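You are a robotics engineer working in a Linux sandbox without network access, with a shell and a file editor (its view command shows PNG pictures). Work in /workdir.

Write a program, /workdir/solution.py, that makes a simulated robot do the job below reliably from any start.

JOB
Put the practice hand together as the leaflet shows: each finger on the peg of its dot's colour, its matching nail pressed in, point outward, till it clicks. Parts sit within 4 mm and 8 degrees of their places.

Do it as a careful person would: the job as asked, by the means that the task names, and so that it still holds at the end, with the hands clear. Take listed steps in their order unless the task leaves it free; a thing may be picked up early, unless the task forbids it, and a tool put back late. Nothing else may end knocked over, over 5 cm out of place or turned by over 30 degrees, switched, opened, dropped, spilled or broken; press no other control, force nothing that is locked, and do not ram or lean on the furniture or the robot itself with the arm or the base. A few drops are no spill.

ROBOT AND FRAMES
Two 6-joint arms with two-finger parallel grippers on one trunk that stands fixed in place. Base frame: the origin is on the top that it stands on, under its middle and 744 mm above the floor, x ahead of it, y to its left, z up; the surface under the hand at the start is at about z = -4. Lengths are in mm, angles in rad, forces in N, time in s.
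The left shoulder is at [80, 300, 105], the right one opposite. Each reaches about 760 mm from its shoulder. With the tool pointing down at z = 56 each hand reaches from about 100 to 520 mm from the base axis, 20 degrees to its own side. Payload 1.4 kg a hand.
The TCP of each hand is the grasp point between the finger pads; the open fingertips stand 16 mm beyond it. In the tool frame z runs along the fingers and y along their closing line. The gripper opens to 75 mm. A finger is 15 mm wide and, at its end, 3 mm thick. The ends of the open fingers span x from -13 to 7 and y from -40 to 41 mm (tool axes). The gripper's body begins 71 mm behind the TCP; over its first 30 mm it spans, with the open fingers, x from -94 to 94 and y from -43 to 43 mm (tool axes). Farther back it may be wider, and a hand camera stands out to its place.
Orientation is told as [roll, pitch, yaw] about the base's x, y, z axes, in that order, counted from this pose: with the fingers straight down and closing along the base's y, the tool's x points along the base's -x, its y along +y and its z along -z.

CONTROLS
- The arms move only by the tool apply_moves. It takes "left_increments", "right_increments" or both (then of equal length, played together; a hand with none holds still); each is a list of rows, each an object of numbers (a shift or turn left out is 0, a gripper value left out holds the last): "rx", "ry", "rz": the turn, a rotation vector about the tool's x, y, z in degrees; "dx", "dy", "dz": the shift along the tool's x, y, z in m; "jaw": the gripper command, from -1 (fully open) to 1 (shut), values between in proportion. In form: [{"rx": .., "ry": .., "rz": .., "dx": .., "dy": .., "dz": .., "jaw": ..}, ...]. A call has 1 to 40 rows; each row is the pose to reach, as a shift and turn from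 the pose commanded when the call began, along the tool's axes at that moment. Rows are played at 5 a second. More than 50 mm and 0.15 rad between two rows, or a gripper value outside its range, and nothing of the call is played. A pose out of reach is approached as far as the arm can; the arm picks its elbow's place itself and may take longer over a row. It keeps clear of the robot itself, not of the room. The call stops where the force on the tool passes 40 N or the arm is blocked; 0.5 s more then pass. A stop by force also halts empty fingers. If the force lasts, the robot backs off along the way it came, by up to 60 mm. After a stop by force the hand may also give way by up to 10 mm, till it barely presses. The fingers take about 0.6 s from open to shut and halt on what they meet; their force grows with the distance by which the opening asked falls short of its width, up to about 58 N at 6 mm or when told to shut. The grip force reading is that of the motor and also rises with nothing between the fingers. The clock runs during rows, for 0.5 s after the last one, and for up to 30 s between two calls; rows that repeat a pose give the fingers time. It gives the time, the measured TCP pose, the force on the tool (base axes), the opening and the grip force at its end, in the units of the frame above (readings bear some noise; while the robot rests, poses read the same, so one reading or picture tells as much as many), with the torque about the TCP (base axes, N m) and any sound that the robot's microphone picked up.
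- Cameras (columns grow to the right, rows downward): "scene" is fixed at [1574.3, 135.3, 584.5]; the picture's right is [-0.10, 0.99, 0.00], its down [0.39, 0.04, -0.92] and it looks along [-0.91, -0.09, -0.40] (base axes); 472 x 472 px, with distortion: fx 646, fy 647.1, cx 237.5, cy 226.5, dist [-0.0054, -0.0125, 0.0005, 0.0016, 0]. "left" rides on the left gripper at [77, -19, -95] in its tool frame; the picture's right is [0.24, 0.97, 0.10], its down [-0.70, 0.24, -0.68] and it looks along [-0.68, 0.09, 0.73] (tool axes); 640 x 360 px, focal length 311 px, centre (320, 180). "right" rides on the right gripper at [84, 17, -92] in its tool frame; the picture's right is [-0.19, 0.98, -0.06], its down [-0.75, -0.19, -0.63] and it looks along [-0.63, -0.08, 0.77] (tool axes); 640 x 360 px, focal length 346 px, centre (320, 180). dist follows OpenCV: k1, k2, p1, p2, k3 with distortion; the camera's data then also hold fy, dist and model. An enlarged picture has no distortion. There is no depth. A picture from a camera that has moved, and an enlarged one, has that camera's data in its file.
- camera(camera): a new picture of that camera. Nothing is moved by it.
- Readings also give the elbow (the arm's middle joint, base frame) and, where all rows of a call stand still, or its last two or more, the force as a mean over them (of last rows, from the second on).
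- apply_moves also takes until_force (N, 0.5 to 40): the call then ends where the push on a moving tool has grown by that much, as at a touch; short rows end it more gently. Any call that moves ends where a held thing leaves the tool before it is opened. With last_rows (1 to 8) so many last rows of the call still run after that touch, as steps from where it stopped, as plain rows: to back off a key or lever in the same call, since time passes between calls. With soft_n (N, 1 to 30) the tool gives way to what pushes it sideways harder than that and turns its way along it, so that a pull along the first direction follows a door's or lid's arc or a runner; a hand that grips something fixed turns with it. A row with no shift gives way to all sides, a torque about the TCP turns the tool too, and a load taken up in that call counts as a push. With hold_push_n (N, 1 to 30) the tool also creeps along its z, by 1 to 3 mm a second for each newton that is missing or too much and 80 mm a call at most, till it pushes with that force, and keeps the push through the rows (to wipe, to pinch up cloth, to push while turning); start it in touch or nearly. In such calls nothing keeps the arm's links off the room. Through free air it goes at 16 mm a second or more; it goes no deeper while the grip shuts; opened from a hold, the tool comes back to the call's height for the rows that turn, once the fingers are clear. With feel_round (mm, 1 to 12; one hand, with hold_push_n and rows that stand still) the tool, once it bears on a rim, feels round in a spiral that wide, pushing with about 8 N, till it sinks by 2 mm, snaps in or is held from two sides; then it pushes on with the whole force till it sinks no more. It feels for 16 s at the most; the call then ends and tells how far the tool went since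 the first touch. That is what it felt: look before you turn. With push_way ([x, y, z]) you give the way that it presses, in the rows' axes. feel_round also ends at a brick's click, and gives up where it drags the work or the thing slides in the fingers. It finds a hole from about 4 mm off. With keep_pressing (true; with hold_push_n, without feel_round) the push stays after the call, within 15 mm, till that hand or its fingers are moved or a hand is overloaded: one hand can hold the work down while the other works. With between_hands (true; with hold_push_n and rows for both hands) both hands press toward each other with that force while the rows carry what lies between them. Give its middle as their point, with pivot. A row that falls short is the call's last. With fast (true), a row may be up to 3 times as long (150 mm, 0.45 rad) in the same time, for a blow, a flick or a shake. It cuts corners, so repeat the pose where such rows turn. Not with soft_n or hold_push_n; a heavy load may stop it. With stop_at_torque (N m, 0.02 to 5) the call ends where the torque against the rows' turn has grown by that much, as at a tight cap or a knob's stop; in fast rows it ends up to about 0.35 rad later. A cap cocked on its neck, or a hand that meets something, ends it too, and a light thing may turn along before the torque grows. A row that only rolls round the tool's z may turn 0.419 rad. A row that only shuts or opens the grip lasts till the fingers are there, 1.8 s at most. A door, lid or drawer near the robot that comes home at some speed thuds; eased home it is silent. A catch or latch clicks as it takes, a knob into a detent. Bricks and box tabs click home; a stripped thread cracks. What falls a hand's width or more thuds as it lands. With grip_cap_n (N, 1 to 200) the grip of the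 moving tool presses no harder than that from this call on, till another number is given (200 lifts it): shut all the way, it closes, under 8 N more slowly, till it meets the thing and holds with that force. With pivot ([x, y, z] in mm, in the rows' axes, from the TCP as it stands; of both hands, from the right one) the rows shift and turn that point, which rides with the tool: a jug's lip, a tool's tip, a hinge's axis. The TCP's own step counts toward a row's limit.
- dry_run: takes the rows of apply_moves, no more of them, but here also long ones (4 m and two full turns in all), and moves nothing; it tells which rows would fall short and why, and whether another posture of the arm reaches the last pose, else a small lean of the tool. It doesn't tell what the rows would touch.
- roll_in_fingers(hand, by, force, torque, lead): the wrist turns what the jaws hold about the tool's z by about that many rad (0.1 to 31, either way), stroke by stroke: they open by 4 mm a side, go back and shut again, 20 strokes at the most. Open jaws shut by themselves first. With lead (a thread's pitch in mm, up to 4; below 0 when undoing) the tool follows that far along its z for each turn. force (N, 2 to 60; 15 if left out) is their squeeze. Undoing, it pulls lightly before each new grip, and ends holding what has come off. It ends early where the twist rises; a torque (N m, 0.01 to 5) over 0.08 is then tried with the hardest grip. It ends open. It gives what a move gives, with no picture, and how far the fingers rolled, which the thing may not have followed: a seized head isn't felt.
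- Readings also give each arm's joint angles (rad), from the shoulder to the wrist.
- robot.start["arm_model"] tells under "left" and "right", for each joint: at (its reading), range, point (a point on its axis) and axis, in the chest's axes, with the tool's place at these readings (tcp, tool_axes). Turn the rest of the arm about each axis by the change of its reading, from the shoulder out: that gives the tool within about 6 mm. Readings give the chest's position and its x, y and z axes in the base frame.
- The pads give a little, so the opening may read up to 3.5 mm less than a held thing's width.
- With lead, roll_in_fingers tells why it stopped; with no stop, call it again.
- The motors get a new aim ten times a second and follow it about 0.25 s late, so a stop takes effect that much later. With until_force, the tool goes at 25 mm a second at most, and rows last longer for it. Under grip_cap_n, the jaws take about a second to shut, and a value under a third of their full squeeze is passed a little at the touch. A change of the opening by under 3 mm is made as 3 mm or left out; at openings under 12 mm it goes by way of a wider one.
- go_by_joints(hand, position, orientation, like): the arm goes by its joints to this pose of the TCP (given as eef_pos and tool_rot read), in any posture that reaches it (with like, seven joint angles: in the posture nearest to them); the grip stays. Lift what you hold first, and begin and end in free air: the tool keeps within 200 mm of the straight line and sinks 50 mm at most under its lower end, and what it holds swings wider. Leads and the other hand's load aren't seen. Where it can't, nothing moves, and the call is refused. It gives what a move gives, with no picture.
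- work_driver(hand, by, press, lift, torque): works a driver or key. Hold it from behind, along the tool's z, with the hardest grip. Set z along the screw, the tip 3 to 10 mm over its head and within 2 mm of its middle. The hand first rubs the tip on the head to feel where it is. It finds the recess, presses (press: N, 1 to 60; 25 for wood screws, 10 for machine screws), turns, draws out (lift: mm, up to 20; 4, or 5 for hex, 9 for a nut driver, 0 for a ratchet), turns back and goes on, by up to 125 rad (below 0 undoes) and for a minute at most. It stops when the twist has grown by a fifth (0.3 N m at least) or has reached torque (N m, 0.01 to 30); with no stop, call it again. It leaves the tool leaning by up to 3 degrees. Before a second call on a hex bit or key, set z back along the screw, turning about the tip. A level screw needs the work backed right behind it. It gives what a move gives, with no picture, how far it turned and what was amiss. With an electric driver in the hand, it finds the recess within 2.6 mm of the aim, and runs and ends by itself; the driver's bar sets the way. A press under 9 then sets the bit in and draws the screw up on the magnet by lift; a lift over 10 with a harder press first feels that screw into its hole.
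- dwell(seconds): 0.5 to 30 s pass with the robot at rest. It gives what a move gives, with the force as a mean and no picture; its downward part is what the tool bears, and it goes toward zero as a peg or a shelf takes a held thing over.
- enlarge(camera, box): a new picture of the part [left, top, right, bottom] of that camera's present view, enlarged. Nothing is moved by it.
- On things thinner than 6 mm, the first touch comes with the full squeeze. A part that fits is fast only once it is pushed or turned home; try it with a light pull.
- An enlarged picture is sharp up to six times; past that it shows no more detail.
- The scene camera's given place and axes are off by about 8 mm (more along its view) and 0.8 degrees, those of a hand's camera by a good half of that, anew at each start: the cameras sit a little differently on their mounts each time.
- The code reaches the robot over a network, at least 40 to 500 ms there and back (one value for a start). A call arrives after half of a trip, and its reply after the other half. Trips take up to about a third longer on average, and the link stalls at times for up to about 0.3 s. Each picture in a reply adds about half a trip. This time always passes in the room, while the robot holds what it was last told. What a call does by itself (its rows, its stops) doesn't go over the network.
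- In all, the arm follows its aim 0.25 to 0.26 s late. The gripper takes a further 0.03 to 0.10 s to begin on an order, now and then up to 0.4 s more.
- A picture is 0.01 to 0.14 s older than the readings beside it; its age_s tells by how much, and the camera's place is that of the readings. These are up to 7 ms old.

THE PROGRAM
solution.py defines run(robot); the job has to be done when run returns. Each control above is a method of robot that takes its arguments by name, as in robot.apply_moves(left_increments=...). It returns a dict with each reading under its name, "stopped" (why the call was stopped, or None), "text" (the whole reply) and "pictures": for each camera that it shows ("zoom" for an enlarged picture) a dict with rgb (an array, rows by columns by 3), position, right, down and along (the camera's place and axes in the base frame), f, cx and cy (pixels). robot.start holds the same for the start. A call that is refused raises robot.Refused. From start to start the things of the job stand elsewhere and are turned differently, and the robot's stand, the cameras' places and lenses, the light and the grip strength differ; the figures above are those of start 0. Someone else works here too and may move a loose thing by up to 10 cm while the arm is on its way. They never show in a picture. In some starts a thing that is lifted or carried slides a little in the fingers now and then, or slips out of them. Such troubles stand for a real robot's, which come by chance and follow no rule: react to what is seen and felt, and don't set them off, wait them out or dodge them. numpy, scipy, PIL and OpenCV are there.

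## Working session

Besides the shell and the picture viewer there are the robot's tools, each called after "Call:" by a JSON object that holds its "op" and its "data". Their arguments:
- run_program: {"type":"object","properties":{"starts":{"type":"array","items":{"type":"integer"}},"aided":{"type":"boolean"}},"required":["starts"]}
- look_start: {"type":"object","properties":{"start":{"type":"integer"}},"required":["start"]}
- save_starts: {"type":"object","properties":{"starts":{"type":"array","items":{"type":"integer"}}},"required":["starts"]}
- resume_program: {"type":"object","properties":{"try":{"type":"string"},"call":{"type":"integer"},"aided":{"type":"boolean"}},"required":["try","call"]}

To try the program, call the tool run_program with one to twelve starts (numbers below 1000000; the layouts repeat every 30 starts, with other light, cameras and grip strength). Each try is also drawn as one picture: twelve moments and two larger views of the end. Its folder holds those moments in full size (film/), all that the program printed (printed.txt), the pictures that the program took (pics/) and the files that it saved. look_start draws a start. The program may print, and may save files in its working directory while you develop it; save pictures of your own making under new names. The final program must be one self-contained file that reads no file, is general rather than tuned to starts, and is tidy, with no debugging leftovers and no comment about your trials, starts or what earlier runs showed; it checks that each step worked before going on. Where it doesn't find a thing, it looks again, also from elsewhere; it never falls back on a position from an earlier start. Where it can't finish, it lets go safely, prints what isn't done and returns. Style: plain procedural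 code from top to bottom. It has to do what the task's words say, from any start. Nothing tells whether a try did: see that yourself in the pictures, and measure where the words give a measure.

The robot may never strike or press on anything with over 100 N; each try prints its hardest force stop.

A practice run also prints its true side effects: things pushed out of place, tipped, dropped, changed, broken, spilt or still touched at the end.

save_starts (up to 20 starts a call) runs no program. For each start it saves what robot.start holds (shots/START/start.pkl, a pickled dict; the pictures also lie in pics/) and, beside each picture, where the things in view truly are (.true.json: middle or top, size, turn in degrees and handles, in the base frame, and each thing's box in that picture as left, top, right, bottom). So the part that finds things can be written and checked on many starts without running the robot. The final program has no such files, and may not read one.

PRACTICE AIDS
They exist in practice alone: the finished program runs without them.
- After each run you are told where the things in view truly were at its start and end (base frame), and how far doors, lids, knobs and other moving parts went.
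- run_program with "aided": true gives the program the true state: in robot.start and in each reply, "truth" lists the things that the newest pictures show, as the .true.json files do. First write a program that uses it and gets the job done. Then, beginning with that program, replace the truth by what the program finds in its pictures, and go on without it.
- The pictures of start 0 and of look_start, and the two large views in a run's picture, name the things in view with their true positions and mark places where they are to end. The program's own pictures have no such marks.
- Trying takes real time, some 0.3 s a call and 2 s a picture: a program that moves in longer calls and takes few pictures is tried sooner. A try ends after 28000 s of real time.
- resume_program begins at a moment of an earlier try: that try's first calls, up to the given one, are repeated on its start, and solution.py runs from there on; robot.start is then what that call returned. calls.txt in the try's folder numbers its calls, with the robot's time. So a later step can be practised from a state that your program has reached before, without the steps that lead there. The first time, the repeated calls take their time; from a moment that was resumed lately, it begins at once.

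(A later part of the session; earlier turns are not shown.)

View /workdir/pics/ends_049.png

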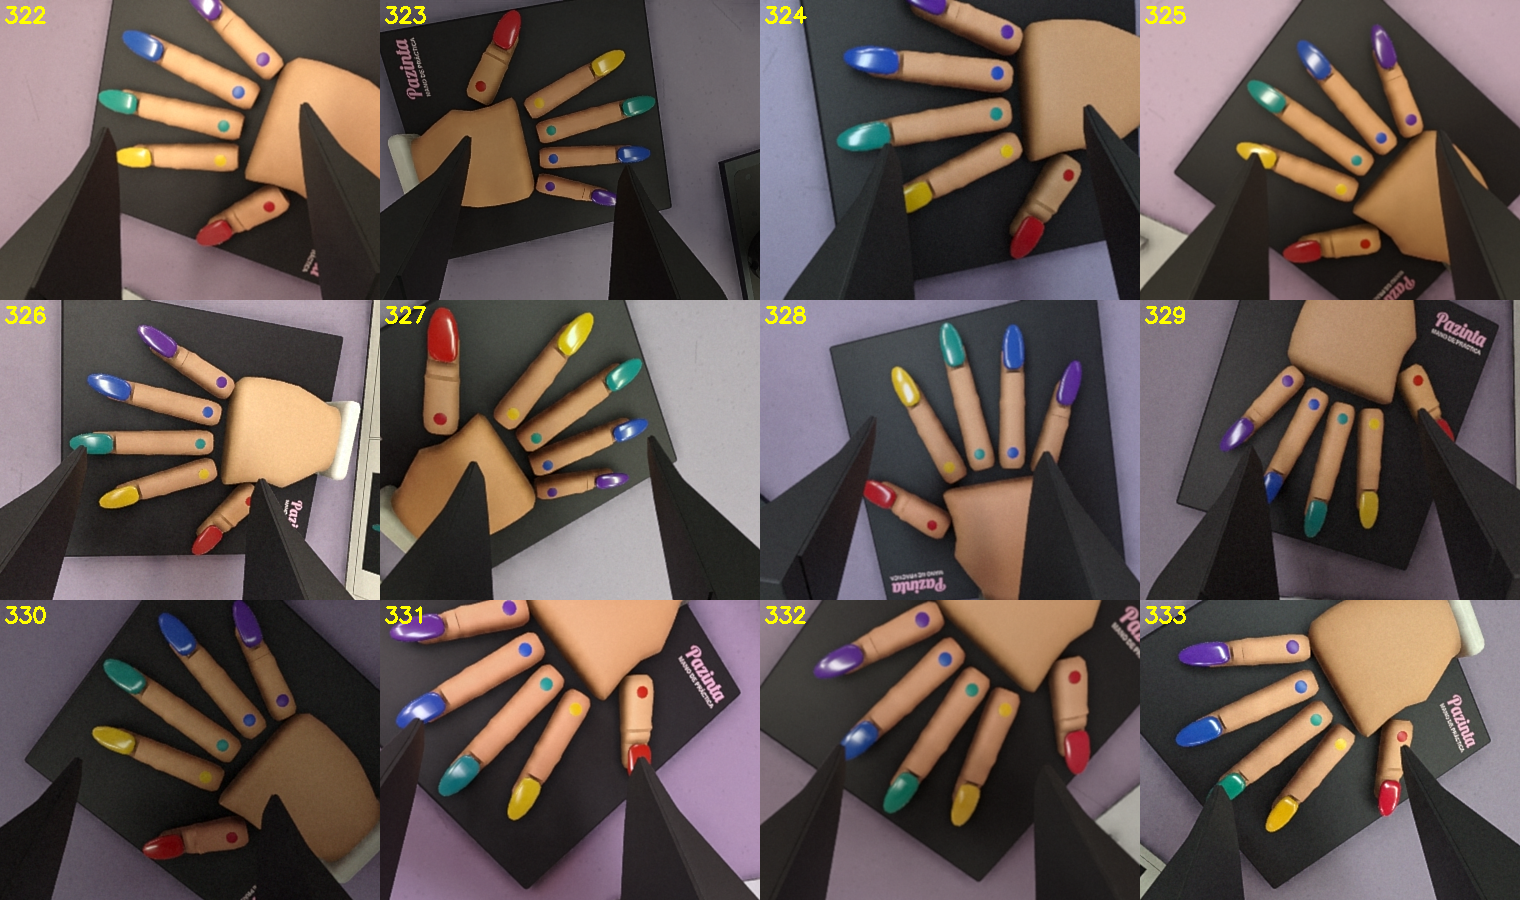

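```bash
cd /workdir && cat dev/ends.py dev/sheet.py && ls runs/049_start326/pics | sed -n '1p;2p;3p;$p' && tail -3 runs/049_start326/calls.txt
```

```text
import sys,glob,cv2,numpy as np
ims=[]
for d in sorted(sum((glob.glob(f'/workdir/runs/{b}_*') for b in sys.argv[1:]),[])):
    f=max((f for f in glob.glob(d+'/pics/*.png') if 'zoom' not in f),key=lambda f:int(f.split('/')[-1].split('_')[0]))
    im=cv2.imread(f)[:300,130:510].copy(); cv2.putText(im,d[-3:],(4,22),0,.7,(0,255,255),2); ims.append(im)
while len(ims)%4: ims.append(ims[0]*0)
cv2.imwrite('/workdir/pics/ends_%s.png'%sys.argv[1],np.vstack([np.hstack(ims[i:i+4]) for i in range(0,len(ims),4)]))
# sheet.py RUN from to [cols] [cell width]: the close views (one zoom after a camera call) of an unlogged run
import sys,glob,cv2,numpy as np,os
d,a,b=sys.argv[1],int(sys.argv[2]),int(sys.argv[3]); cols=int((sys.argv[4:5] or [8])[0]); w=int((sys.argv[5:6] or [160])[0])
C={int(l.split()[0]):l.split()[3] for l in open(f'/workdir/runs/{d}/calls.txt')}
ims=[]
for n in range(a,b+1):
    if C.get(n)=='enlarge' and C.get(n-1)=='camera' and C.get(n+1)!='enlarge':
        im=cv2.imread(f'/workdir/runs/{d}/pics/%03d_zoom.png'%n) if os.path.exists(f'/workdir/runs/{d}/pics/%03d_zoom.png'%n) and 0 else None
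        ims.append(n)
fs=sorted((f for f in glob.glob(f'/workdir/runs/{d}/pics/*.png') if '/000_' not in f),key=lambda f:int(f.split('/')[-1].split('_')[0]))
F=dict(zip([n for n in sorted(C) if C[n] in('camera','enlarge')],fs)); out=[]
for n in ims:
    im=cv2.imread(F[n]); im=cv2.resize(im,(w,w*im.shape[0]//im.shape[1]),interpolation=cv2.INTER_AREA); im=cv2.resize(im,(w,out[0].shape[0])) if out else im
    cv2.putText(im,str(n),(2,12),0,.45,(0,255,255),1); out.append(im)
while len(out)%cols: out.append(out[0]*0)
cv2.imwrite('/workdir/pics/m.png',np.vstack([np.hstack(out[i:i+cols]) for i in range(0,len(out),cols)])); print(len(ims),out[0].shape)
000_left.json
000_left.png
000_right.json
988_zoom.png
1351 2026.4 s enlarge
1352 2026.9 s enlarge
1353 2034.6 s apply_moves
```

```bash
cd /workdir && python3 dev/sheet.py 049_start326 380 1200 14 112 && cp pics/m.png pics/m326.png && python3 dev/sheet.py 049_start330 60 950 14 112 && cp pics/m.png pics/m330.png
```

```text
78 (63, 112, 3)
121 (63, 112, 3)
```

View /workdir/pics/m326.png

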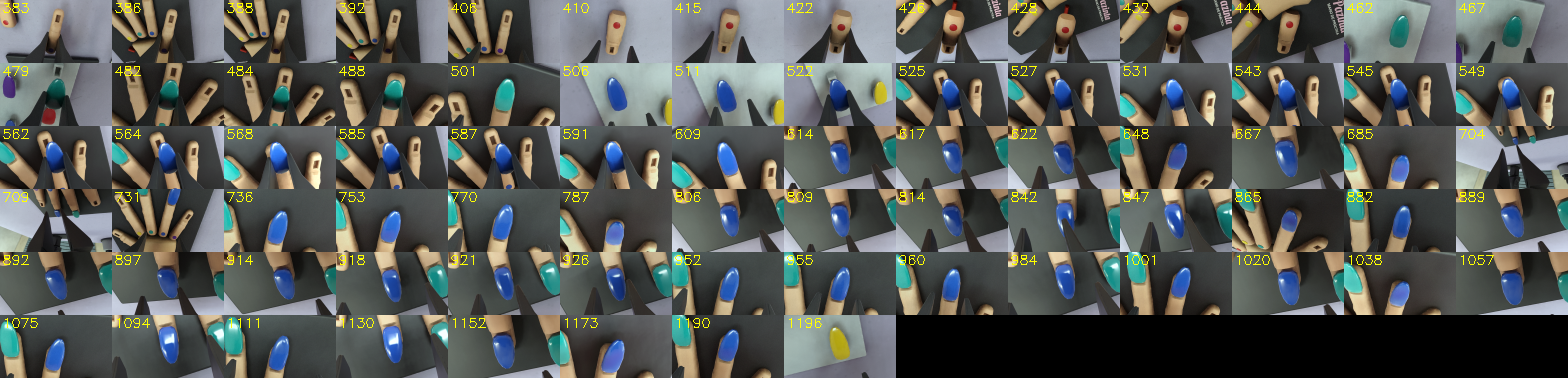

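```bash
cd /workdir && python3 dev/sheet.py 049_start326 585 790 4 380 && cp pics/m.png pics/m326b.png; sed -n 585,740p runs/049_start326/calls.txt | awk '{printf "%s:%s ", $1, substr($4,1,3)}'; echo; cat dev/core/70_look.py
```

```text
17 (213, 380, 3)
585:enl 586:cam 587:enl 588:app 589:app 590:cam 591:enl 592:app 593:app 594:app 595:app 596:app 597:app 598:app 599:app 600:app 601:app 602:app 603:app 604:app 605:app 606:app 607:app 608:cam 609:enl 610:app 611:app 612:app 613:cam 614:enl 615:app 616:cam 617:enl 618:app 619:app 620:app 621:cam 622:enl 623:app 624:app 625:app 626:app 627:app 628:app 629:app 630:app 631:app 632:app 633:app 634:app 635:cam 636:enl 637:enl 638:enl 639:enl 640:enl 641:enl 642:enl 643:enl 644:enl 645:app 646:app 647:cam 648:enl 649:app 650:app 651:app 652:cam 653:enl 654:enl 655:enl 656:enl 657:enl 658:enl 659:enl 660:enl 661:enl 662:app 663:app 664:app 665:app 666:cam 667:enl 668:app 669:app 670:app 671:app 672:cam 673:enl 674:enl 675:enl 676:enl 677:enl 678:enl 679:enl 680:enl 681:enl 682:app 683:app 684:cam 685:enl 686:app 687:app 688:app 689:cam 690:enl 691:enl 692:enl 693:enl 694:enl 695:enl 696:enl 697:enl 698:enl 699:app 700:app 701:app 702:app 703:cam 704:enl 705:app 706:app 707:app 708:cam 709:enl 710:app 711:app 712:app 713:app 714:app 715:app 716:app 717:app 718:cam 719:enl 720:enl 721:enl 722:enl 723:enl 724:enl 725:enl 726:enl 727:enl 728:app 729:app 730:cam 731:enl 732:app 733:app 734:app 735:cam 736:enl 737:app 738:app 739:app 740:cam 
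# ---------------------------------------------------------------- looking

SPOTS = np.array([(x, y, 0.0) for x in range(-20, 821, 40) for y in range(-640, 641, 40)])  # all within reach


def close_view(robot, hand, places):
    """A view from where the hand is, sharpest around some places."""
    view = take_view(robot, hand)
    enlarge_on(robot, view, places, 12)
    return view


def outline_of(name):
    return moved(place_of(name), corners_of(name))


def nearest_hand(place):
    return min(HANDS, key=lambda hand: np.linalg.norm(ARMS[hand]['foot'] - place))


def overlooked(view, camera):
    """How likely a thing at each spot is to be overlooked in a view from this camera pose."""
    seen = (SPOTS - camera[:3, 3]) @ camera[:3, :3]
    hidden = kinds_at(view, pixels(view['pictures'][0], seen)[None])[0] == HIDDEN
    return np.where(hidden, 1, np.minimum(0.35 + (np.linalg.norm(seen, axis=1) / 1000) ** 4, 1))


def left_to_see(near, radius):
    """Each spot's share of what is left to see in the neighbourhood of a place."""
    weights = BELIEF['unseen'] / (1 + (np.linalg.norm(SPOTS - near, axis=1) / radius) ** 6)
    return weights / weights.sum()


def lookout(near):
    """The spot at which to look next. It counts as partly seen from now on, even if it cannot be seen."""
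    around = cdist(SPOTS, SPOTS) < 150
    best = np.argmax(around @ left_to_see(near, 255))
    BELIEF['unseen'][around[best]] *= 0.9
    return SPOTS[best]


def view_costs(hand, q, target, distance, blank, weights, here, room, balls):
    tool = skeleton(ARMS[hand], q)[0]
    yield 5 * max(tool[2, 2] + 0.1, 0)
    camera = tool @ ARMS[hand]['mount']
    sight = target - camera[:3, 3]
    yield 8 * (1 - unit(sight) @ camera[:3, :3] @ [0, -0.14, 0.99]) + 2 * (1 + unit(sight)[2])
    yield 5 * np.log(np.linalg.norm(sight) / distance) ** 2 + (np.linalg.norm(camera[:3, 3] - here) < distance / 4)
    yield 0.05 * abs(q - ARMS[hand]['q']).max() + 0.1 * q[4] ** 2 + 2.5 * weights @ overlooked(blank, camera)
    body, line = arm_balls(hand, q, balls), np.c_[np.linspace(camera[:3, 3], target, 20), np.zeros(20)]
    yield not BELIEF['floor'] and gap(room, line[:14]) < 5
    yield 0 if gap(room, body) > 25 and beyond_work(body) < 100 else np.inf


def vantage(hand, target, distance):
    """A new posture from which the hand's camera looks past the jaws and down at a place as well as it can."""
    blank = dict(hand=hand, pictures=[ARMS[hand]['lens']])
    blank['kinds'] = blot_out(blank, np.zeros(ARMS[hand]['lens']['size'][::-1], np.uint8), [hand], KIND, 7)
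    weights, here = left_to_see(target, distance / 3), (place_of(hand) @ ARMS[hand]['mount'])[:3, 3]
    return best_posture(hand, view_costs, target, distance, blank, weights, here,
                        surroundings(hand), present_balls(hand))[0]


def look_around(robot, hand, target, distance, names):
    """Look at a place from a new side. Gives the names of the things that were seen."""
    if not held_by(hand) and ARMS[hand]['opening'] < 70 and not BELIEF['floor']:
        set_jaws(robot, hand, 75)
    travel(robot, hand, vantage(hand, np.array(target, float), distance))
    view, seen = overview(robot, hand), []
    BELIEF['unseen'] *= overlooked(view, camera_pose(view))
    for name in names:
        if carriers(name)[-1] in HANDS:
            continue
        least = 0.85 if name == 'holder' else None  # its long sides also fit where it is shifted along them
        if (name not in MISSING and doubt_of(view, name) < 12 and measure(view, [name], least)
                or (name in MISSING or name not in DONE) and find(view, name)):
            seen.append(name)
            ARMS[hand]['sightings'] += 1
            if MISSING.pop(name, None) is not None:
                front = corners_of(name)[:, 1] < (0 if name == 'leaflet' else np.inf)
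                BELIEF['table'] += list(outline_of(name)[front, :2])
    return seen


def survey(robot):
    """Find the things from high above, then let each arm take its bearings on the board."""
    wanted = NAMES[:-len(COLOURS)]
    for hand in sorted(HANDS * 2) * 4:
        complete = all(name in THINGS for name in wanted)
        if ARMS[hand]['sightings'] < 4 or not complete:
            target = place_of('board')[:3, 3] if complete else lookout((360, ARMS[hand]['foot'][1] / 3, 0))
            attempt(robot, look_around, hand, target, 520, wanted)
    if 'board' not in THINGS:
        raise RuntimeError('the board is nowhere to be seen')
    BELIEF['floor'] = 0
    for hand, distance in itertools.product(HANDS[::-1], (340, 260)):
        BELIEF['unseen'][:] = 1
        attempt(robot, look_around, hand, place_of('board')[:3, 3], distance, wanted)


def miss(name, why='the %s is not where it was'):
    MISSING.setdefault(name, 0)
    raise RuntimeError(why % name)


def look_for(robot, name):
    """Look once more for a missing thing: first where it was believed, then ever farther around that."""
    count, clues = MISSING[name], [name] + ['holder'] * name.endswith('nail') + ['board']
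    last = next(place_of(other)[:3, 3] for other in clues if other in THINGS)
    if count == 0:
        BELIEF['unseen'][:] = 1
    if count == 3 and 'holder' in clues:
        MISSING.setdefault('holder', 0)
    MISSING[name] += 1
    target = last if count < 3 else lookout(last)
    hand = nearest_hand(CHANCE.normal(target, 100 * min(count, 2)))
    names = sorted(NAMES, key=lambda other: other in PARTS and other in MISSING)
    look_around(robot, hand, target, (260, 340, 220, 400)[count % 4], names)
```

View /workdir/pics/m326b.png

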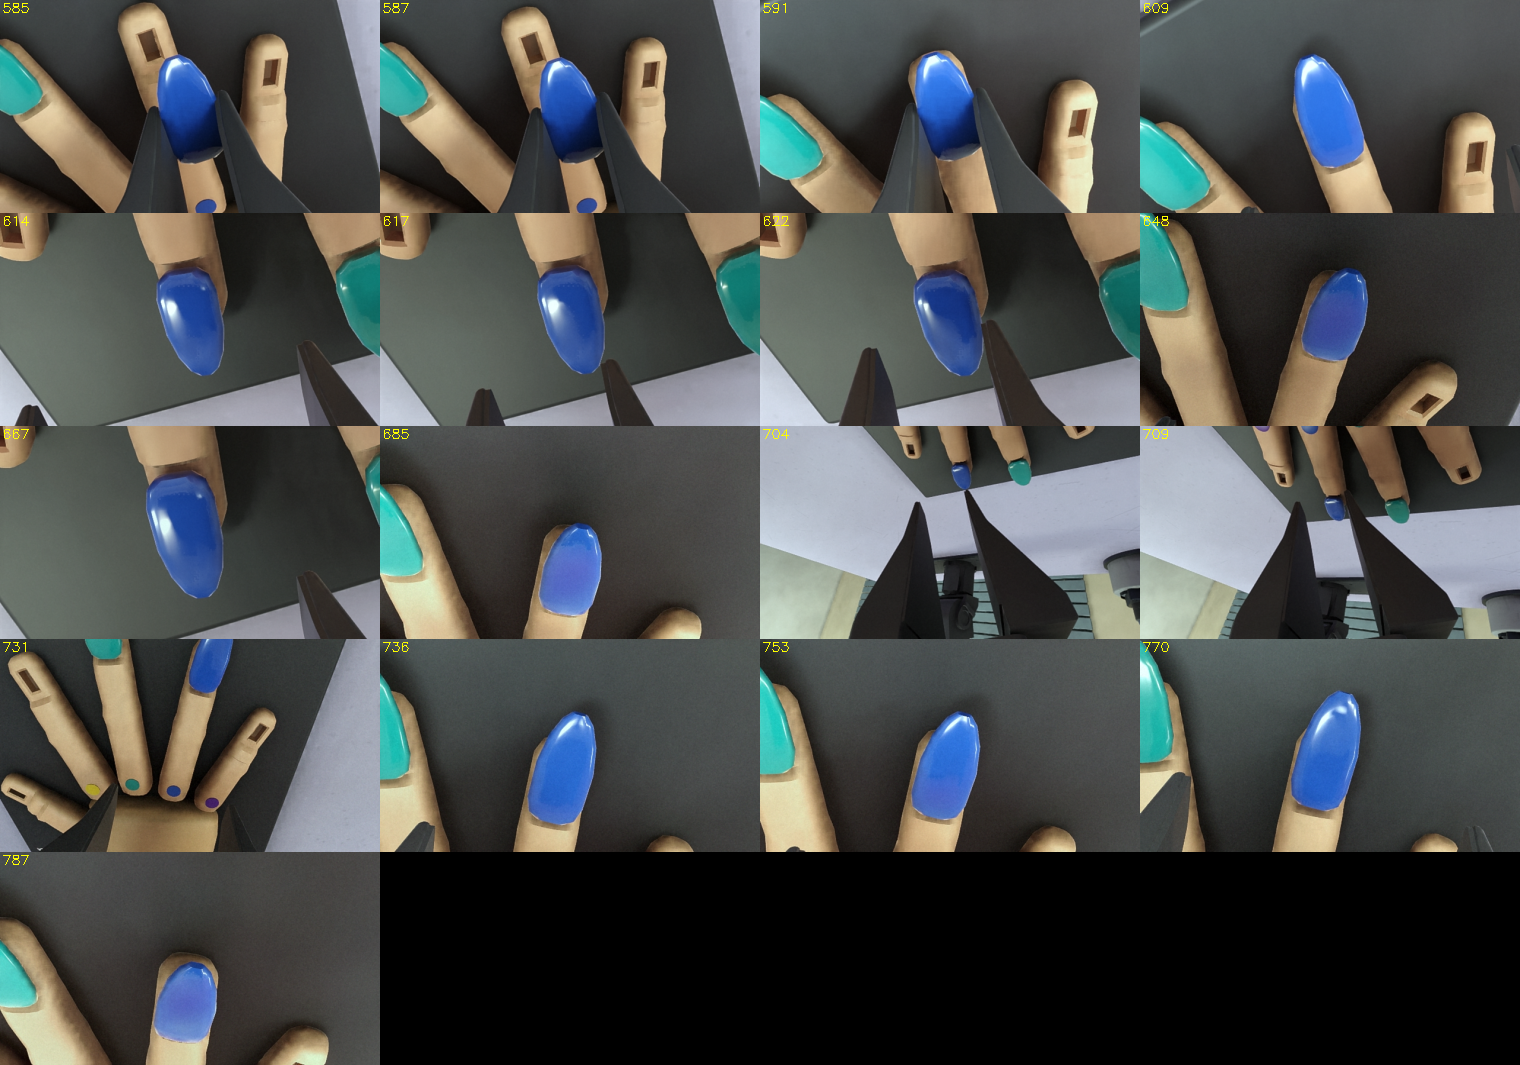

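```bash
cd /workdir && cat dev/core/40_outline.py
```

```text
# ---------------------------------------------------------------- measuring by outlines

def tones(rgb):
    """Two hues and a brightness, whose differences do not depend on the light."""
    r, g, b = np.moveaxis(np.log(np.asarray(rgb, np.float32) + 14), -1, 0)
    return np.stack([(r - b) * .707, (r + b - 2 * g) * .408, (r + g + b) * .2], -1)


TONE = tones(list(PAINT.values()))


def pixels(picture, points):
    """Where points of the camera's frame show in a picture."""
    return points[..., :2] / np.maximum(points[..., 2:], 1) * picture['f'] + picture['middle']


def rays(picture, uv):
    return np.c_[(uv - picture['middle']) / picture['f'], np.ones(len(uv))]


def camera_pose(view, x=None):
    hand = view['hand']
    return place_of(hand, x) @ ARMS[hand]['mount'] @ twist(unknowns(hand, x)[LENS])


def in_camera(view, name, x=None):
    return np.linalg.solve(camera_pose(view, x), place_of(name, x))


def lens_of(picture):
    return dict(f=picture['f'], middle=np.array([picture['cx'], picture['cy']]) - 0.5,
                size=np.array(picture['rgb'].shape[1::-1]))


def develop(picture):
    return dict(lens_of(picture), rgb=picture['rgb'])


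def take_view(robot, hand):
    restart(BELIEF['slot'][hand][WOBBLE], WOBBLE_SPREAD)
    picture = develop(listen(robot.camera(camera=hand))['pictures'][hand])
    return dict(hand=hand, pictures=[picture])


def enlarge(robot, view, middle, half_height):
    """Add to a view the enlarged picture around a pixel."""
    size = view['pictures'][0]['size']
    half = size / size[1] * np.clip(half_height, size[1] / 12, size[1] / 2)
    middle = np.clip(middle, half, size - half)
    box = [int(round(v)) for v in np.r_[middle - half, middle + half]]
    view['pictures'].append(develop(listen(robot.enlarge(camera=view['hand'], box=box))['pictures']['zoom']))


def enlarge_on(robot, view, points, border):
    """Add to a view the enlarged picture that holds some places, with a border in mm."""
    picture, seen = view['pictures'][0], moved(np.linalg.inv(camera_pose(view)), points)
    uv = pixels(picture, seen)
    half = np.ptp(uv, axis=0) / 2 + border * picture['f'] / max(seen[:, 2].mean(), 50)
    enlarge(robot, view, (uv.min(0) + uv.max(0)) / 2, max(half[0] * 9 / 16, half[1]))


def pieces_shown(picture, bodies):
    """The pieces of bodies, each (pieces, pose in the camera), that lie in a picture's field."""
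    shown = []
    for index, (pieces, T) in enumerate(bodies):
        back = np.linalg.inv(T)
        for piece in pieces:
            seen = moved(T, piece['corners'])
            uv = pixels(picture, seen)
            if seen[:, 2].max() > 15 and (uv.max(0) > 0).all() and (uv.min(0) < picture['size']).all():
                shown.append((index, piece, back, uv, seen[:, 2]))
    return shown


def first_hits(picture, uv, shown):
    """The paint, the owner and the depth of what each of these pixels shows."""
    way, depth = rays(picture, uv), np.full(len(uv), np.inf)
    paint, owner = np.zeros(len(uv), int), np.full(len(uv), -1)
    for index, piece, back, corners, _ in shown:
        near = np.flatnonzero(((uv >= corners.min(0)) & (uv <= corners.max(0))).all(1))
        if len(near):
            slope = way[near] @ (piece['faces'][:, :3] @ back[:3, :3]).T + 1e-12
            cut = -(piece['faces'] @ back[:, 3]) / slope
            enter, leave = np.where(slope < 0, cut, 0).max(1), np.where(slope > 0, cut, np.inf).min(1)
            hit = (enter < leave) & (enter - piece['lead'] < depth[near])
            near = near[hit]
            depth[near], paint[near], owner[near] = enter[hit] - piece['lead'], piece['paint'], index
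    return paint, owner, depth


def outline(picture, bodies, wanted):
    """Points along the visible outlines of the first `wanted` bodies, each (pieces, pose in the camera).

    A row holds: the point on its body, its pixel, the outward normal, the body, the trust, and
    the paints inside and outside.
    """
    shown, rows = pieces_shown(picture, bodies), [np.zeros((0, 10))]
    for index, piece, _, uv, depth in shown:
        if index >= wanted or piece['trust'] == 0:
            continue
        i = cv2.convexHull(uv.astype(np.float32), returnPoints=False)[:, 0]
        j = np.roll(i, -1)
        length = np.linalg.norm(uv[j] - uv[i], axis=1) * (np.minimum(depth[i], depth[j]) > 10)
        begin = np.r_[0, np.cumsum(length)]
        step = np.clip(begin[-1] / 20, 2, 6)
        along = np.arange(step / 2, begin[-1], step)
        side = np.searchsorted(begin, along, side='right') - 1
        i, j, share = i[side], j[side], (along - begin[side]) / length[side]
        edge = uv[j] - uv[i]
        deep = (share * depth[i] / (share * depth[i] + (1 - share) * depth[j]))[:, None]
        rows.append(np.c_[piece['corners'][i] * (1 - deep) + piece['corners'][j] * deep,
                          uv[i] + share[:, None] * edge, edge[:, ::-1] * [1, -1] / length[side, None],
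                          np.tile([index, piece['trust'], piece['paint']], (len(i), 1))])
    rows = np.vstack(rows)
    rows = rows[((rows[:, 3:5] > 4) & (rows[:, 3:5] < picture['size'] - 5)).all(1)]
    probes = np.vstack([rows[:, 3:5] + k * rows[:, 5:7] for k in (-1.0, 0.3, 2.5)])
    paint, owner, _ = (a.reshape(3, -1) for a in first_hits(picture, probes, shown))
    keep = (owner[0] == rows[:, 7]) & (paint[0] == rows[:, 9]) & (paint[1] == paint[2])
    keep &= np.linalg.norm(TONE[paint[0]] - TONE[paint[2]], axis=1) > 0.12
    return np.c_[rows, paint[2]][keep]


def edges(soft, rows, scan):
    """How far along its normal each outline point's edge shows, in pixels, and how clearly."""
    steps, each = np.arange(-scan - 4, scan + 5), np.arange(len(rows))
    grid = (rows[:, None, 3:5] + steps[:, None] * rows[:, None, 5:7]).astype(np.float32)
    rgb = cv2.remap(soft, grid, None, cv2.INTER_LINEAR, borderMode=cv2.BORDER_REPLICATE)
    contrast = TONE[rows[:, 9].astype(int)] - TONE[rows[:, 10].astype(int)]
    full = np.linalg.norm(contrast, axis=1)
    level = np.einsum('nsk,nk->ns', tones(rgb), contrast / full[:, None] ** 2)
    level = (level[:, :-2] + level[:, 1:-1] + level[:, 2:]) / 3
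    fall = level[:, 1:-5] - level[:, 5:-1]
    best = np.argmax(fall * (1 - 0.4 * (steps[4:-4] / scan) ** 2), axis=1)
    near = rgb[each[:, None], best[:, None] + np.arange(9)]
    level = np.einsum('nsk,nk->ns', near, near[:, 1:3].mean(1) - near[:, 6:8].mean(1))
    slope = level[:, :-2] - level[:, 2:]
    peak = np.argmax(slope[:, 1:-1], axis=1) + 1
    a, b, c = slope[each, peak - 1], slope[each, peak], slope[each, peak + 1]
    offset = best - scan + peak - 3 + np.clip(0.5 * (a - c) / np.minimum(a - 2 * b + c, -1e-6), -1, 1)
    strength = fall[each, best] * (best > 0) * (best < 2 * scan)
    return offset, np.where(strength > np.minimum(0.2, 0.11 / full), np.minimum(2 * strength, 1), 0)


def sensitivity(view, name):
    """The unknowns that move a thing in a camera's frame, and how each changes its pose there."""
    slot = np.sort(np.concatenate([BELIEF['slot'][key] for key in {view['hand'], 'size', *carriers(name)}]))
    nudged = BELIEF['x'] + 1e-5 * np.eye(len(BELIEF['x']))[slot]
    change = np.array([in_camera(view, name, x) for x in nudged]) - in_camera(view, name)
    return slot, change[:, :3].reshape(-1, 12).T / 1e-5


def scene_of(view, names, x=None):
    return [(jaw_shape(ARMS[name]['opening']) if name in HANDS else SHAPES[name][0], in_camera(view, name, x))
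            for name in names]


def doubt_of(view, name):
    """How far, in mm, a thing may show from where it is expected in a view."""
    slot, link = sensitivity(view, name)
    corners = corners_of(name) if name in NAMES else np.zeros((1, 3))
    J = np.einsum('ijs,nj->nis', link.reshape(3, 4, -1)[:2], np.c_[corners, np.ones(len(corners))])
    return 1 + 2.5 * np.sqrt(((J @ BELIEF['cov'][np.ix_(slot, slot)]) * J).sum((1, 2)).mean())


def fit(view, names, doubt, guess=None):
    """Fit things to a view, from the belief or a guess that has them up to `doubt` mm off.

    Gives the new mean and covariance, and the share of each thing's outline that was found.
    """
    start, cov = BELIEF['x'], BELIEF['cov']
    x, links = start if guess is None else guess, [sensitivity(view, name) for name in names]
    bodies = names + [other for other in [*HANDS, *THINGS] if other not in names]
    softs = [cv2.GaussianBlur(p['rgb'].astype(np.float32), (0, 0), 0.8) for p in view['pictures']]
    for width in [doubt] + [w for w in doubt * 0.62 ** np.arange(12) if w > 0.5] + [0.4, 0.4]:
        scene = scene_of(view, bodies, x)
        H, g, tally = np.zeros_like(cov), np.zeros_like(x), np.zeros((len(names), 2))
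        for picture, soft in zip(view['pictures'], softs):
            found = outline(picture, scene, len(names))
            for index, (slot, link) in enumerate(links):
                rows = found[found[:, 7] == index]
                if not len(rows):
                    continue
                seen = moved(scene[index][1], rows[:, :3])
                zoom = picture['f'] / seen[:, 2]
                underside = rows[:, 2] < (5.1 if names[index].endswith('nail') else 4.5)
                trust = rows[:, 8] * np.where(underside & (names[index] in NAMES), 0.5, 1)
                noise = np.hypot(0.5, 0.1 * zoom / trust)
                scan = int(np.clip(np.median(np.maximum(width * zoom, 2.5 * noise)), 3, 90))
                offset, clear = edges(soft, rows, scan)
                weight = 0.1 * clear * trust / noise ** 2
                weight /= (1 + (offset / np.maximum(1.5 * noise, 0.5 * scan * (width > 0.5))) ** 2) ** 2
                normal = rows[:, 5:7]
                slope = zoom[:, None] * np.c_[normal, -(normal * seen[:, :2]).sum(1) / seen[:, 2]]
                J = (slope[:, :, None] * np.c_[rows[:, :3], np.ones(len(rows))][:, None]).reshape(-1, 12) @ link
                H[np.ix_(slot, slot)] += J.T @ (J * weight[:, None])
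                g[slot] += J.T @ (weight * offset)
                tally[index] += trust @ ((clear > 0) & (abs(offset) < 2.2 * noise)), trust.sum()
        gain = np.linalg.solve(np.eye(len(x)) + cov @ H, cov)
        x = start + gain @ (g + H @ (x - start))
    shares = {name: good / count for name, (good, count) in zip(names, tally) if count > 8}
    return x, (gain + gain.T) / 2, shares


def enough(name):
    """The share of its outline that has to show for a thing to count as seen."""
    return 0.45 if carriers(name)[-1] in HANDS else 0.7 if name in PARTS else 0.5


def measure(view, names, least=None):
    """Update the belief by those of the things that a view confirms, and give their names."""
    names = list(names)
    while names:
        x, cov, shares = fit(view, names, min(max(doubt_of(view, name) for name in names), 25))
        unseen = [name for name in shares if shares[name] < (least or enough(name))]
        if not unseen:
            BELIEF.update(x=x, cov=cov)
            return list(shares)
        names.remove(min(unseen, key=shares.get))
    return []
```

```bash
cd /workdir && cat dev/core/45_search.py
```

```text
# ---------------------------------------------------------------- finding things by their colours

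ALIKE = {'jaw': 'black', 'dim': 'black', 'white': 'grey', 'slot': 'skin'}
KIND = np.array([PAINTS.index(ALIKE.get(paint, paint)) for paint in PAINTS])
VIVID, HIDDEN = [PAINTS.index(colour) for colour in COLOURS], len(PAINTS)
DULL = [PAINTS.index(paint) for paint in ('table', 'black', 'jaw', 'grey', 'dim', 'white')]
ON_TABLE, FALLEN = [60, 60, .2, .002, .002, .3], [60, 60, .5, .05, .1, .3]  # how unsure a new find's pose is
FLOORS = {None: 0.0, 'board': PLATE_TOP, 'holder': 5.1}  # what a part may lie on, and its height
# A thing is looked for at patches of one paint: their middles on the thing, and their areas in mm2.
MARKS = {'board': [(-14, 57, 35)], 'holder': [(0, 0, 5)], 'leaflet': [on_leaflet(126, 70), on_leaflet(-20, 70)]}
AREAS = {'board': (3000, 20000), 'holder': (5000, 30000), 'leaflet': (400, 8000),
         'finger': (500, 6000), 'nail': (60, 1200)}


def sharpen(view):
    """Join a view's enlarged pictures into one large picture with the colours of the whole."""
    whole = view['pictures'][0]
    large = dict(f=3 * whole['f'], middle=3 * whole['middle'] + 1, size=3 * whole['size'])
    rgb = cv2.resize(whole['rgb'], None, fx=3, fy=3)
    large['rgb'] = rgb.copy()
    for tile in view['pictures'][1:]:
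        zoom = large['f'] / tile['f']
        paste = np.c_[zoom * np.eye(2), large['middle'] - zoom * tile['middle']]
        part, cover = (cv2.warpAffine(image, paste, rgb.shape[1::-1])
                       for image in (tile['rgb'], np.full(tile['rgb'].shape[:2], 255, np.uint8)))
        part, inside = part[cover == 255], cover == 255
        large['rgb'][inside] = np.minimum(part * np.median((rgb[inside] + 1.0) / (part + 1.0), axis=0), 255)
    view['pictures'] = [large]
    view['kinds'] = kinds_seen(view)
    return view


def nearest_tone(tone, known):
    return np.argmax(tone @ known.T - (known ** 2).sum(1) / 2, axis=-1)


def kinds_seen(view):
    """The kind of paint that each pixel shows, in the light that the table tells. The jaws hide some.

    Colours are told by their hue, which holds in shade too, and dull paints also by their brightness.
    """
    picture = view['pictures'][0]
    tone = tones(cv2.GaussianBlur(picture['rgb'], (0, 0), 1.0))
    some, table = tone[::8, ::8].reshape(-1, 3), TONE[0]
    for _ in range(4):
        table = np.average(some, 0, np.exp(-(((some - table) / [.1, .07, .3]) ** 2).sum(1)) + 1e-9)
    glossy = tones(np.array([PAINT[colour] for colour in COLOURS]) * 0.8 + 62)
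    known = np.vstack([TONE, glossy]) + np.float32((table - TONE[0]) * [.5, .3, 1])
    known[0] = table
    kinds = np.r_[KIND, VIVID][nearest_tone(tone[..., :2], known[:, :2])]
    kinds = np.where(np.isin(kinds, DULL), KIND[DULL][nearest_tone(tone, known[DULL])], kinds)
    return blot_out(view, kinds.astype(np.uint8), HANDS, KIND)


def blot_out(view, kinds, names, which, border=1):
    """A copy of a view's kinds of paint in which the pieces of some kinds of these things are hidden."""
    picture, cover = view['pictures'][0], np.zeros_like(kinds)
    for _, piece, _, uv, depth in pieces_shown(picture, scene_of(view, names)):
        if KIND[piece['paint']] in which:
            hull = cv2.convexHull(np.clip(uv, -20000, 20000).astype(np.int32))
            cv2.fillConvexPoly(cover, hull, 1)
            cv2.polylines(cover, [hull], True, 1, int(2 * border * picture['f'] / max(depth.mean(), 100)) + 1)
    return np.where((cover > 0) & np.isin(kinds, which), HIDDEN, kinds).astype(np.uint8)


def kinds_at(view, uv):
    return cv2.remap(view['kinds'], uv.astype(np.float32), None, cv2.INTER_NEAREST, borderValue=HIDDEN)


def overview(robot, hand):
    """A view that is sharp all over, for finding things."""
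    view = take_view(robot, hand)
    measure(view, [hand])
    size = view['pictures'][0]['size']
    for tile in itertools.product((1, 3, 5), repeat=2):
        enlarge(robot, view, size * tile / 6, size[1] / 6)
    return sharpen(view)


def telling(name, kinds):
    """The kinds of paint as they count for finding a thing: to a part, black and grey are just ground."""
    return kinds * ~np.isin(kinds, [PAINTS.index('black'), PAINTS.index('grey')]) if name in PARTS else kinds


def pattern(name, lie):
    """Points on and around a thing that lies like this, seen from above, and their kinds of paint."""
    lens, above = dict(f=2000, middle=np.full(2, 500), size=np.full(2, 1000)), DOWN @ at(z=-2000)
    bodies = [(SHAPES[name][0], above @ lie)]
    bodies += [(SHAPES[other][0], above @ lie @ np.linalg.solve(place_of(name), place_of(other)))
               for other in riders(name) if other != name]
    corners = pixels(lens, moved(above @ lie, corners_of(name)))
    step = max(np.ptp(corners, axis=0).max() / 90, 1)
    low, high = corners.min(0) - 12 * step, corners.max(0) + 12 * step
    grid = np.stack(np.meshgrid(*map(np.arange, low, high, (step, step))), -1)
    paint, owner, depth = first_hits(lens, grid.reshape(-1, 2), pieces_shown(lens, bodies))
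    points = moved(np.linalg.inv(above), rays(lens, grid.reshape(-1, 2)) * np.minimum(depth, 2000)[:, None])
    away = cv2.distanceTransform((owner < 0).astype(np.uint8).reshape(grid.shape[:2]), cv2.DIST_L2, 3).ravel()
    kinds = telling(name, KIND[paint])
    groups = np.where(np.isin(kinds, VIVID), VIVID[0], kinds)
    usable = (owner >= 0) | ((away > 5 / step) & (away < 5 / step + 5) & (name != 'leaflet'))
    members = [np.flatnonzero(usable & (groups == group)) for group in np.unique(groups)]
    picks = [CHANCE.choice(group, 80) for group in members if len(group) * step ** 2 > 40]
    return points[picks, :], kinds[np.array(picks)]


def likeness(view, points, kinds, spots):
    """How well a pattern fits a view at each of some spots: x, y, z, yaw and size."""
    flat = (points[..., 0] + 1j * points[..., 1]).ravel() * np.exp(1j * spots[:, 3:4])
    world = np.stack([flat.real, flat.imag, points[..., 2].ravel() + 0 * flat.real], -1) * spots[:, None, 4:]
    uv = pixels(view['pictures'][0], moved(np.linalg.inv(camera_pose(view)), world + spots[:, None, :3]))
    seen = kinds_at(view, uv).reshape(-1, *kinds.shape)
    shares = (seen == kinds).mean(2) / np.maximum((seen != HIDDEN).mean(2), 0.6)
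    return (shares + 0.05).prod(1) ** (1 / len(kinds)) - 0.05


def blobs(view, name, kind, areas):
    """The patches of a kind of paint that may be this thing: their pixel and what lies under them."""
    picture, camera = view['pictures'][0], camera_pose(view)
    mask = cv2.morphologyEx((view['kinds'] == kind).astype(np.uint8), cv2.MORPH_OPEN, np.ones((3, 3)))
    _, _, stats, middles = cv2.connectedComponentsWithStats(mask)
    fall = np.maximum(-rays(picture, middles) @ camera[2, :3], 0.01)
    area = stats[:, cv2.CC_STAT_AREA] * (camera[2, 3] / picture['f']) ** 2 / fall ** 3
    middles = middles[(area > areas[0]) & (area < areas[1])]
    large = [other for other in THINGS if other not in PARTS and name in PARTS]
    plates = [(pieces[:1], T) for pieces, T in scene_of(view, large)]
    under = [(large + [None])[owner] for owner in first_hits(picture, middles, pieces_shown(picture, plates))[1]]
    return [(middle, floor) for middle, floor in zip(middles, under) if floor in FLOORS]


def best_spot(view, model, spots, spread):
    """Breed spots from those where a pattern fits best. Gives the best one and how well it fits."""
    for shrink in (1, 1, 1, 0.8, 0.6, 0.4, 0.3, 0.2, 0):
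        scores = likeness(view, *model, spots)
        best = spots[np.argsort(-scores)[:5]]
        spots = np.vstack([best, CHANCE.normal(np.repeat(best, 20, axis=0), spread * shrink)])
        if scores.max() < 0.5 - 0.4 * shrink:
            break
    return best[0], scores.max()


def lies(name, parent):
    """The poses in which a thing may rest on a top, or lean on what stands there, the usual one first."""
    if name not in PARTS:
        return [np.eye(4)]
    if name.endswith('finger'):
        tumbles = [turn(1, quarters * np.pi / 2) for quarters in range(4)]
    else:
        tumbles = [turn(0, 0.26)] + [turn(1, roll) for roll in (np.pi, 0.72, -0.72, np.pi / 2, -np.pi / 2)]
        tumbles += [turn(0, pitch) for pitch in (0.6, 0.95, -0.5) if parent]
    rests = [at(z=-moved(T, skin_of(name))[:, 2].min()) @ T for T in tumbles]
    return [at(z=STAND_FLOOR - FLOORS[parent])] * (parent == 'holder') + rests


def likely_places(view, name, fallen):
    """Where a view may show a thing, the likeliest first: what it lies on, its pose, and how unsure that is."""
    colour, sort = name.split()[0], name.split()[-1]
    camera, size = camera_pose(view), size_of(name)
    spread = np.array([4, 4, 0, 0.1, 0.01] if name in PARTS else [14, 14, 0, 0.1, 0.02])
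    kind = PAINTS.index({'nail': colour, 'holder': 'grey'}.get(sort, 'skin'))
    view = dict(view, kinds=telling(name, view['kinds']))
    if fallen:
        known = [other for other in THINGS if not MISSING.keys() & carriers(other)]
        view['kinds'] = blot_out(view, view['kinds'], known, [kind, PAINTS.index('skin')], 2)
    patches, places = blobs(view, name, kind, AREAS[sort]), []
    for parent in dict.fromkeys(floor for _, floor in patches):
        for number, lie in enumerate(lies(name, parent)[:None if fallen else 1]):
            model, marks = pattern(name, lie), moved(lie, MARKS.get(name) or [middle_of(name)])
            doubt = np.multiply(FALLEN, [1, 1, 6, 3, 3, 1]) if fallen and parent else FALLEN if number else ON_TABLE
            for middle in (middle for middle, floor in patches if floor == parent):
                way, spots = camera[:3, :3] @ rays(view['pictures'][0], middle[None])[0], []
                for mark, yaw in itertools.product(marks, np.arange(36) * np.pi / 18):
                    mark = moved(at(z=FLOORS[parent], yaw=yaw), mark) * size
                    x, y, _ = camera[:3, 3] + way * (mark[2] - camera[2, 3]) / way[2] - mark
                    if name != 'leaflet' or np.sin(np.arctan2(y, x) - yaw) > 0.3:  # it faces the robot
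                        spots.append([x, y, FLOORS[parent] * size, yaw, size])
                spot, score = best_spot(view, model, np.array(spots), spread)
                for flip in (0, np.pi) if name in PARTS else (0,):
                    T = at(*spot[:4]) @ scaled(size) @ at(*marks[0], flip) @ at(*-marks[0]) @ lie
                    places.append((score, parent, T, doubt))
    least = 0.45 if fallen else 0.7 if name == 'holder' else 0.58
    places = [place for place in places if place[0] > least and np.linalg.norm(place[2][:3, 3]) < 950]
    places.sort(key=lambda place: -place[0])
    places = [place[1:] for place in places[:20 if fallen else 6]]
    return places_in_seat(name) + places if fallen and seat_of(name)[0] in THINGS else places


def places_in_seat(name):
    """How a part may be at its seat: home, proud of it, tipped over its front rim or, if a nail, on its back."""
    poses = [(at(z=z) @ turn(0, pitch), [.5, 10 * tilt, 2, tilt, tilt / 2, .03])
             for z, pitch, tilt in ((0, 0, .04), (3, 0.1, .15), (5, 0.55, .15), (6, 0.9, .15))]
    if name.endswith('nail'):
        poses.append((at(z=TAB_LENGTH) @ lies(name, None)[1], [3, 3, .5, .05, .2, .2]))
    return [(seat_of(name)[0], seat_pose(name) @ T @ scaled(size_of(name)), spread) for T, spread in poses]


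def places_leaning(name):
    """How a part may lie where it is believed, if something holds it rolled to one side."""
    parent, middle, skin = THINGS[name]['parent'], middle_of(name), skin_of(name)
    poses = [place_of(name) @ at(*middle) @ turn(1, roll) @ at(*-middle) for roll in (0, -0.45, 0.45, -0.9, 0.9)]
    poses = [at(z=FLOORS[parent] * size_of(name) - moved(T, skin)[:, 2].min()) @ T for T in poses]
    return [(parent, T, [4, 4, 1, .1, .25, .1]) for T in poses]


def places_in_jaws(name):
    """How a held part may sit now: as believed, or squared up between the jaws, by its width or its height.

    A nail that is held by its height, with or without its tab, shows edge-on, where a swing cannot be told.
    """
    hand, local = THINGS[name]['parent'], local_pose(name)
    opening, along = ARMS[hand]['opening'], local[:3, 1]
    middle = moved(local, middle_of(name) * size_of(name) + 2.5 * UP * (name.endswith('nail') and not 6 < opening < 10))
    pivot = middle + along * (along @ ((0, 0, 11) - middle))
    changes = [at(z=z) for z in (0, -3)] if opening < 10 else [turn(1, swing) for swing in (0, -0.35, 0.35)]
    poses = [local]
    for axis in np.vstack([local[:3, ::2].T, -local[:3, ::2].T]):
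        if axis[1] > (-0.1 if opening < 10 else 0.3):
            square = twist([0, 0, 0, *unit(np.cross(axis, (0, 1, 0)) + 1e-9) * np.arccos(min(axis[1], 1))])
            poses += [at(*pivot * (1, 0, 1)) @ change @ square @ at(*-pivot) @ local for change in changes]
    spread = [2, .4, 3, .05, .05, .1] if opening < 10 else [4, .7, 4, .1, .15, .08]
    return [(hand, place_of(name), None)] + [(hand, place_of(hand) @ T @ scaled(size_of(name)), spread) for T in poses]


def paints_on(view, name, x):
    """The paints that a thing should show at pixels all over it, and the kinds of paint seen there."""
    picture, bodies = view['pictures'][0], scene_of(view, dict.fromkeys([name, *THINGS]), x)
    corners = pixels(picture, moved(bodies[0][1], corners_of(name)))
    uv = np.stack(np.meshgrid(*np.linspace(corners.min(0), corners.max(0), 90).T), -1)
    shown = pieces_shown(picture, bodies if name in PARTS else bodies[:1])
    paint, owner, _ = first_hits(picture, uv.reshape(-1, 2), shown)
    return paint[owner == 0], kinds_at(view, uv).ravel()[owner == 0]


def buried(view, name, x):
    """Would a nail's shell lie inside of something?"""
    room = dict(surroundings(view['hand'], [name, 'holder', *MISSING]), floor=-np.inf)
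    shell = moved(place_of(name, x), SHAPES[name][0][0]['corners'])
    return gap(room, np.c_[shell, np.zeros(len(shell))]) < -2.5


def misfit(view, name, x):
    """How much of a part shows the wrong colour, or inf if it cannot be there or what shows is another thing.

    The holder has to show most of its nails, and a finger its own dot or, rolled over, its whole body.
    """
    paint, seen = paints_on(view, name, x)
    if name not in PARTS:
        shows = [(seen == PAINTS.index(colour)).sum() > 15 for colour in COLOURS
                 if THINGS.get(colour + ' nail', dict(parent='holder'))['parent'] == name == 'holder']
        return np.inf if sum(shows) < len(shows) / 2 else 0
    colour, finger = PAINTS.index(name.split()[0]), name.endswith('finger')
    own, foreign = seen == colour, np.isin(seen, VIVID) & (seen != colour)
    wrong = (own != (paint == colour)) * (5 if finger else 2) + 10 * foreign
    upright = rigid(place_of(name, x))[2, 2] > 0.8
    wrong[seen == HIDDEN] = 4 * (finger and not upright)
    share = wrong.sum() / max((seen != HIDDEN).sum(), 1)
    another = own.sum() < foreign.sum() + 20 if upright else share > 0.3
    return np.inf if (another if finger else buried(view, name, x)) else share


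def choose(view, name, places):
    """Fit a thing to a view from each of some places, and believe the best fit if it is good enough.

    A place without a spread refines the present belief. A later place has to fit clearly better.
    """
    belief, things = dict(BELIEF), dict(THINGS)
    best = -np.inf, belief, things
    for parent, T, spread in places:
        BELIEF.update(x=belief['x'].copy(), cov=belief['cov'].copy())
        local = rigid(np.linalg.solve(place_of(parent), T) if parent else T)
        if spread is not None:
            put(name, parent, local, spread)
        guess = BELIEF['x'].copy()
        guess[BELIEF['slot'][name]] = untwist(np.linalg.solve(THINGS[name]['local'], local))
        x, cov, shares = fit(view, [name], 5 if name in PARTS else 20, guess)
        share = shares.get(name, 0) - 0.05 * (spread is not None)
        wrong = 0 if parent in HANDS else misfit(view, name, x)
        if share > enough(name) and share - wrong > best[0] + 0.01:
            best = share - wrong, dict(x=x, cov=cov), dict(THINGS)
        THINGS.clear()
        THINGS.update(things)
    BELIEF.update(best[1])
    THINGS.update(best[2])
    return best[2] is not things


def find(view, name):
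    """Look for a thing all over a view. A part that has gone missing may lie any way up."""
    if name in MISSING:
        fallen = name in PARTS and (name in THINGS or MISSING[name] > 3)
        return choose(view, name, likely_places(view, name, fallen))
    places = [(None, place_of(name), None)] * (name == 'holder')
    for parent, T, spread in likely_places(view, name, False):
        shifts = np.linalg.norm(moved(T - place_of(name), corners_of(name)), axis=1)
        unmoved = parent == THINGS[name]['parent'] and shifts.max() < doubt_of(view, name) + 3
        if np.linalg.norm((T - place_of(name))[:3, 3]) < 250:
            places.append((parent, T, None if unmoved else spread))
    return choose(view, name, places)
```

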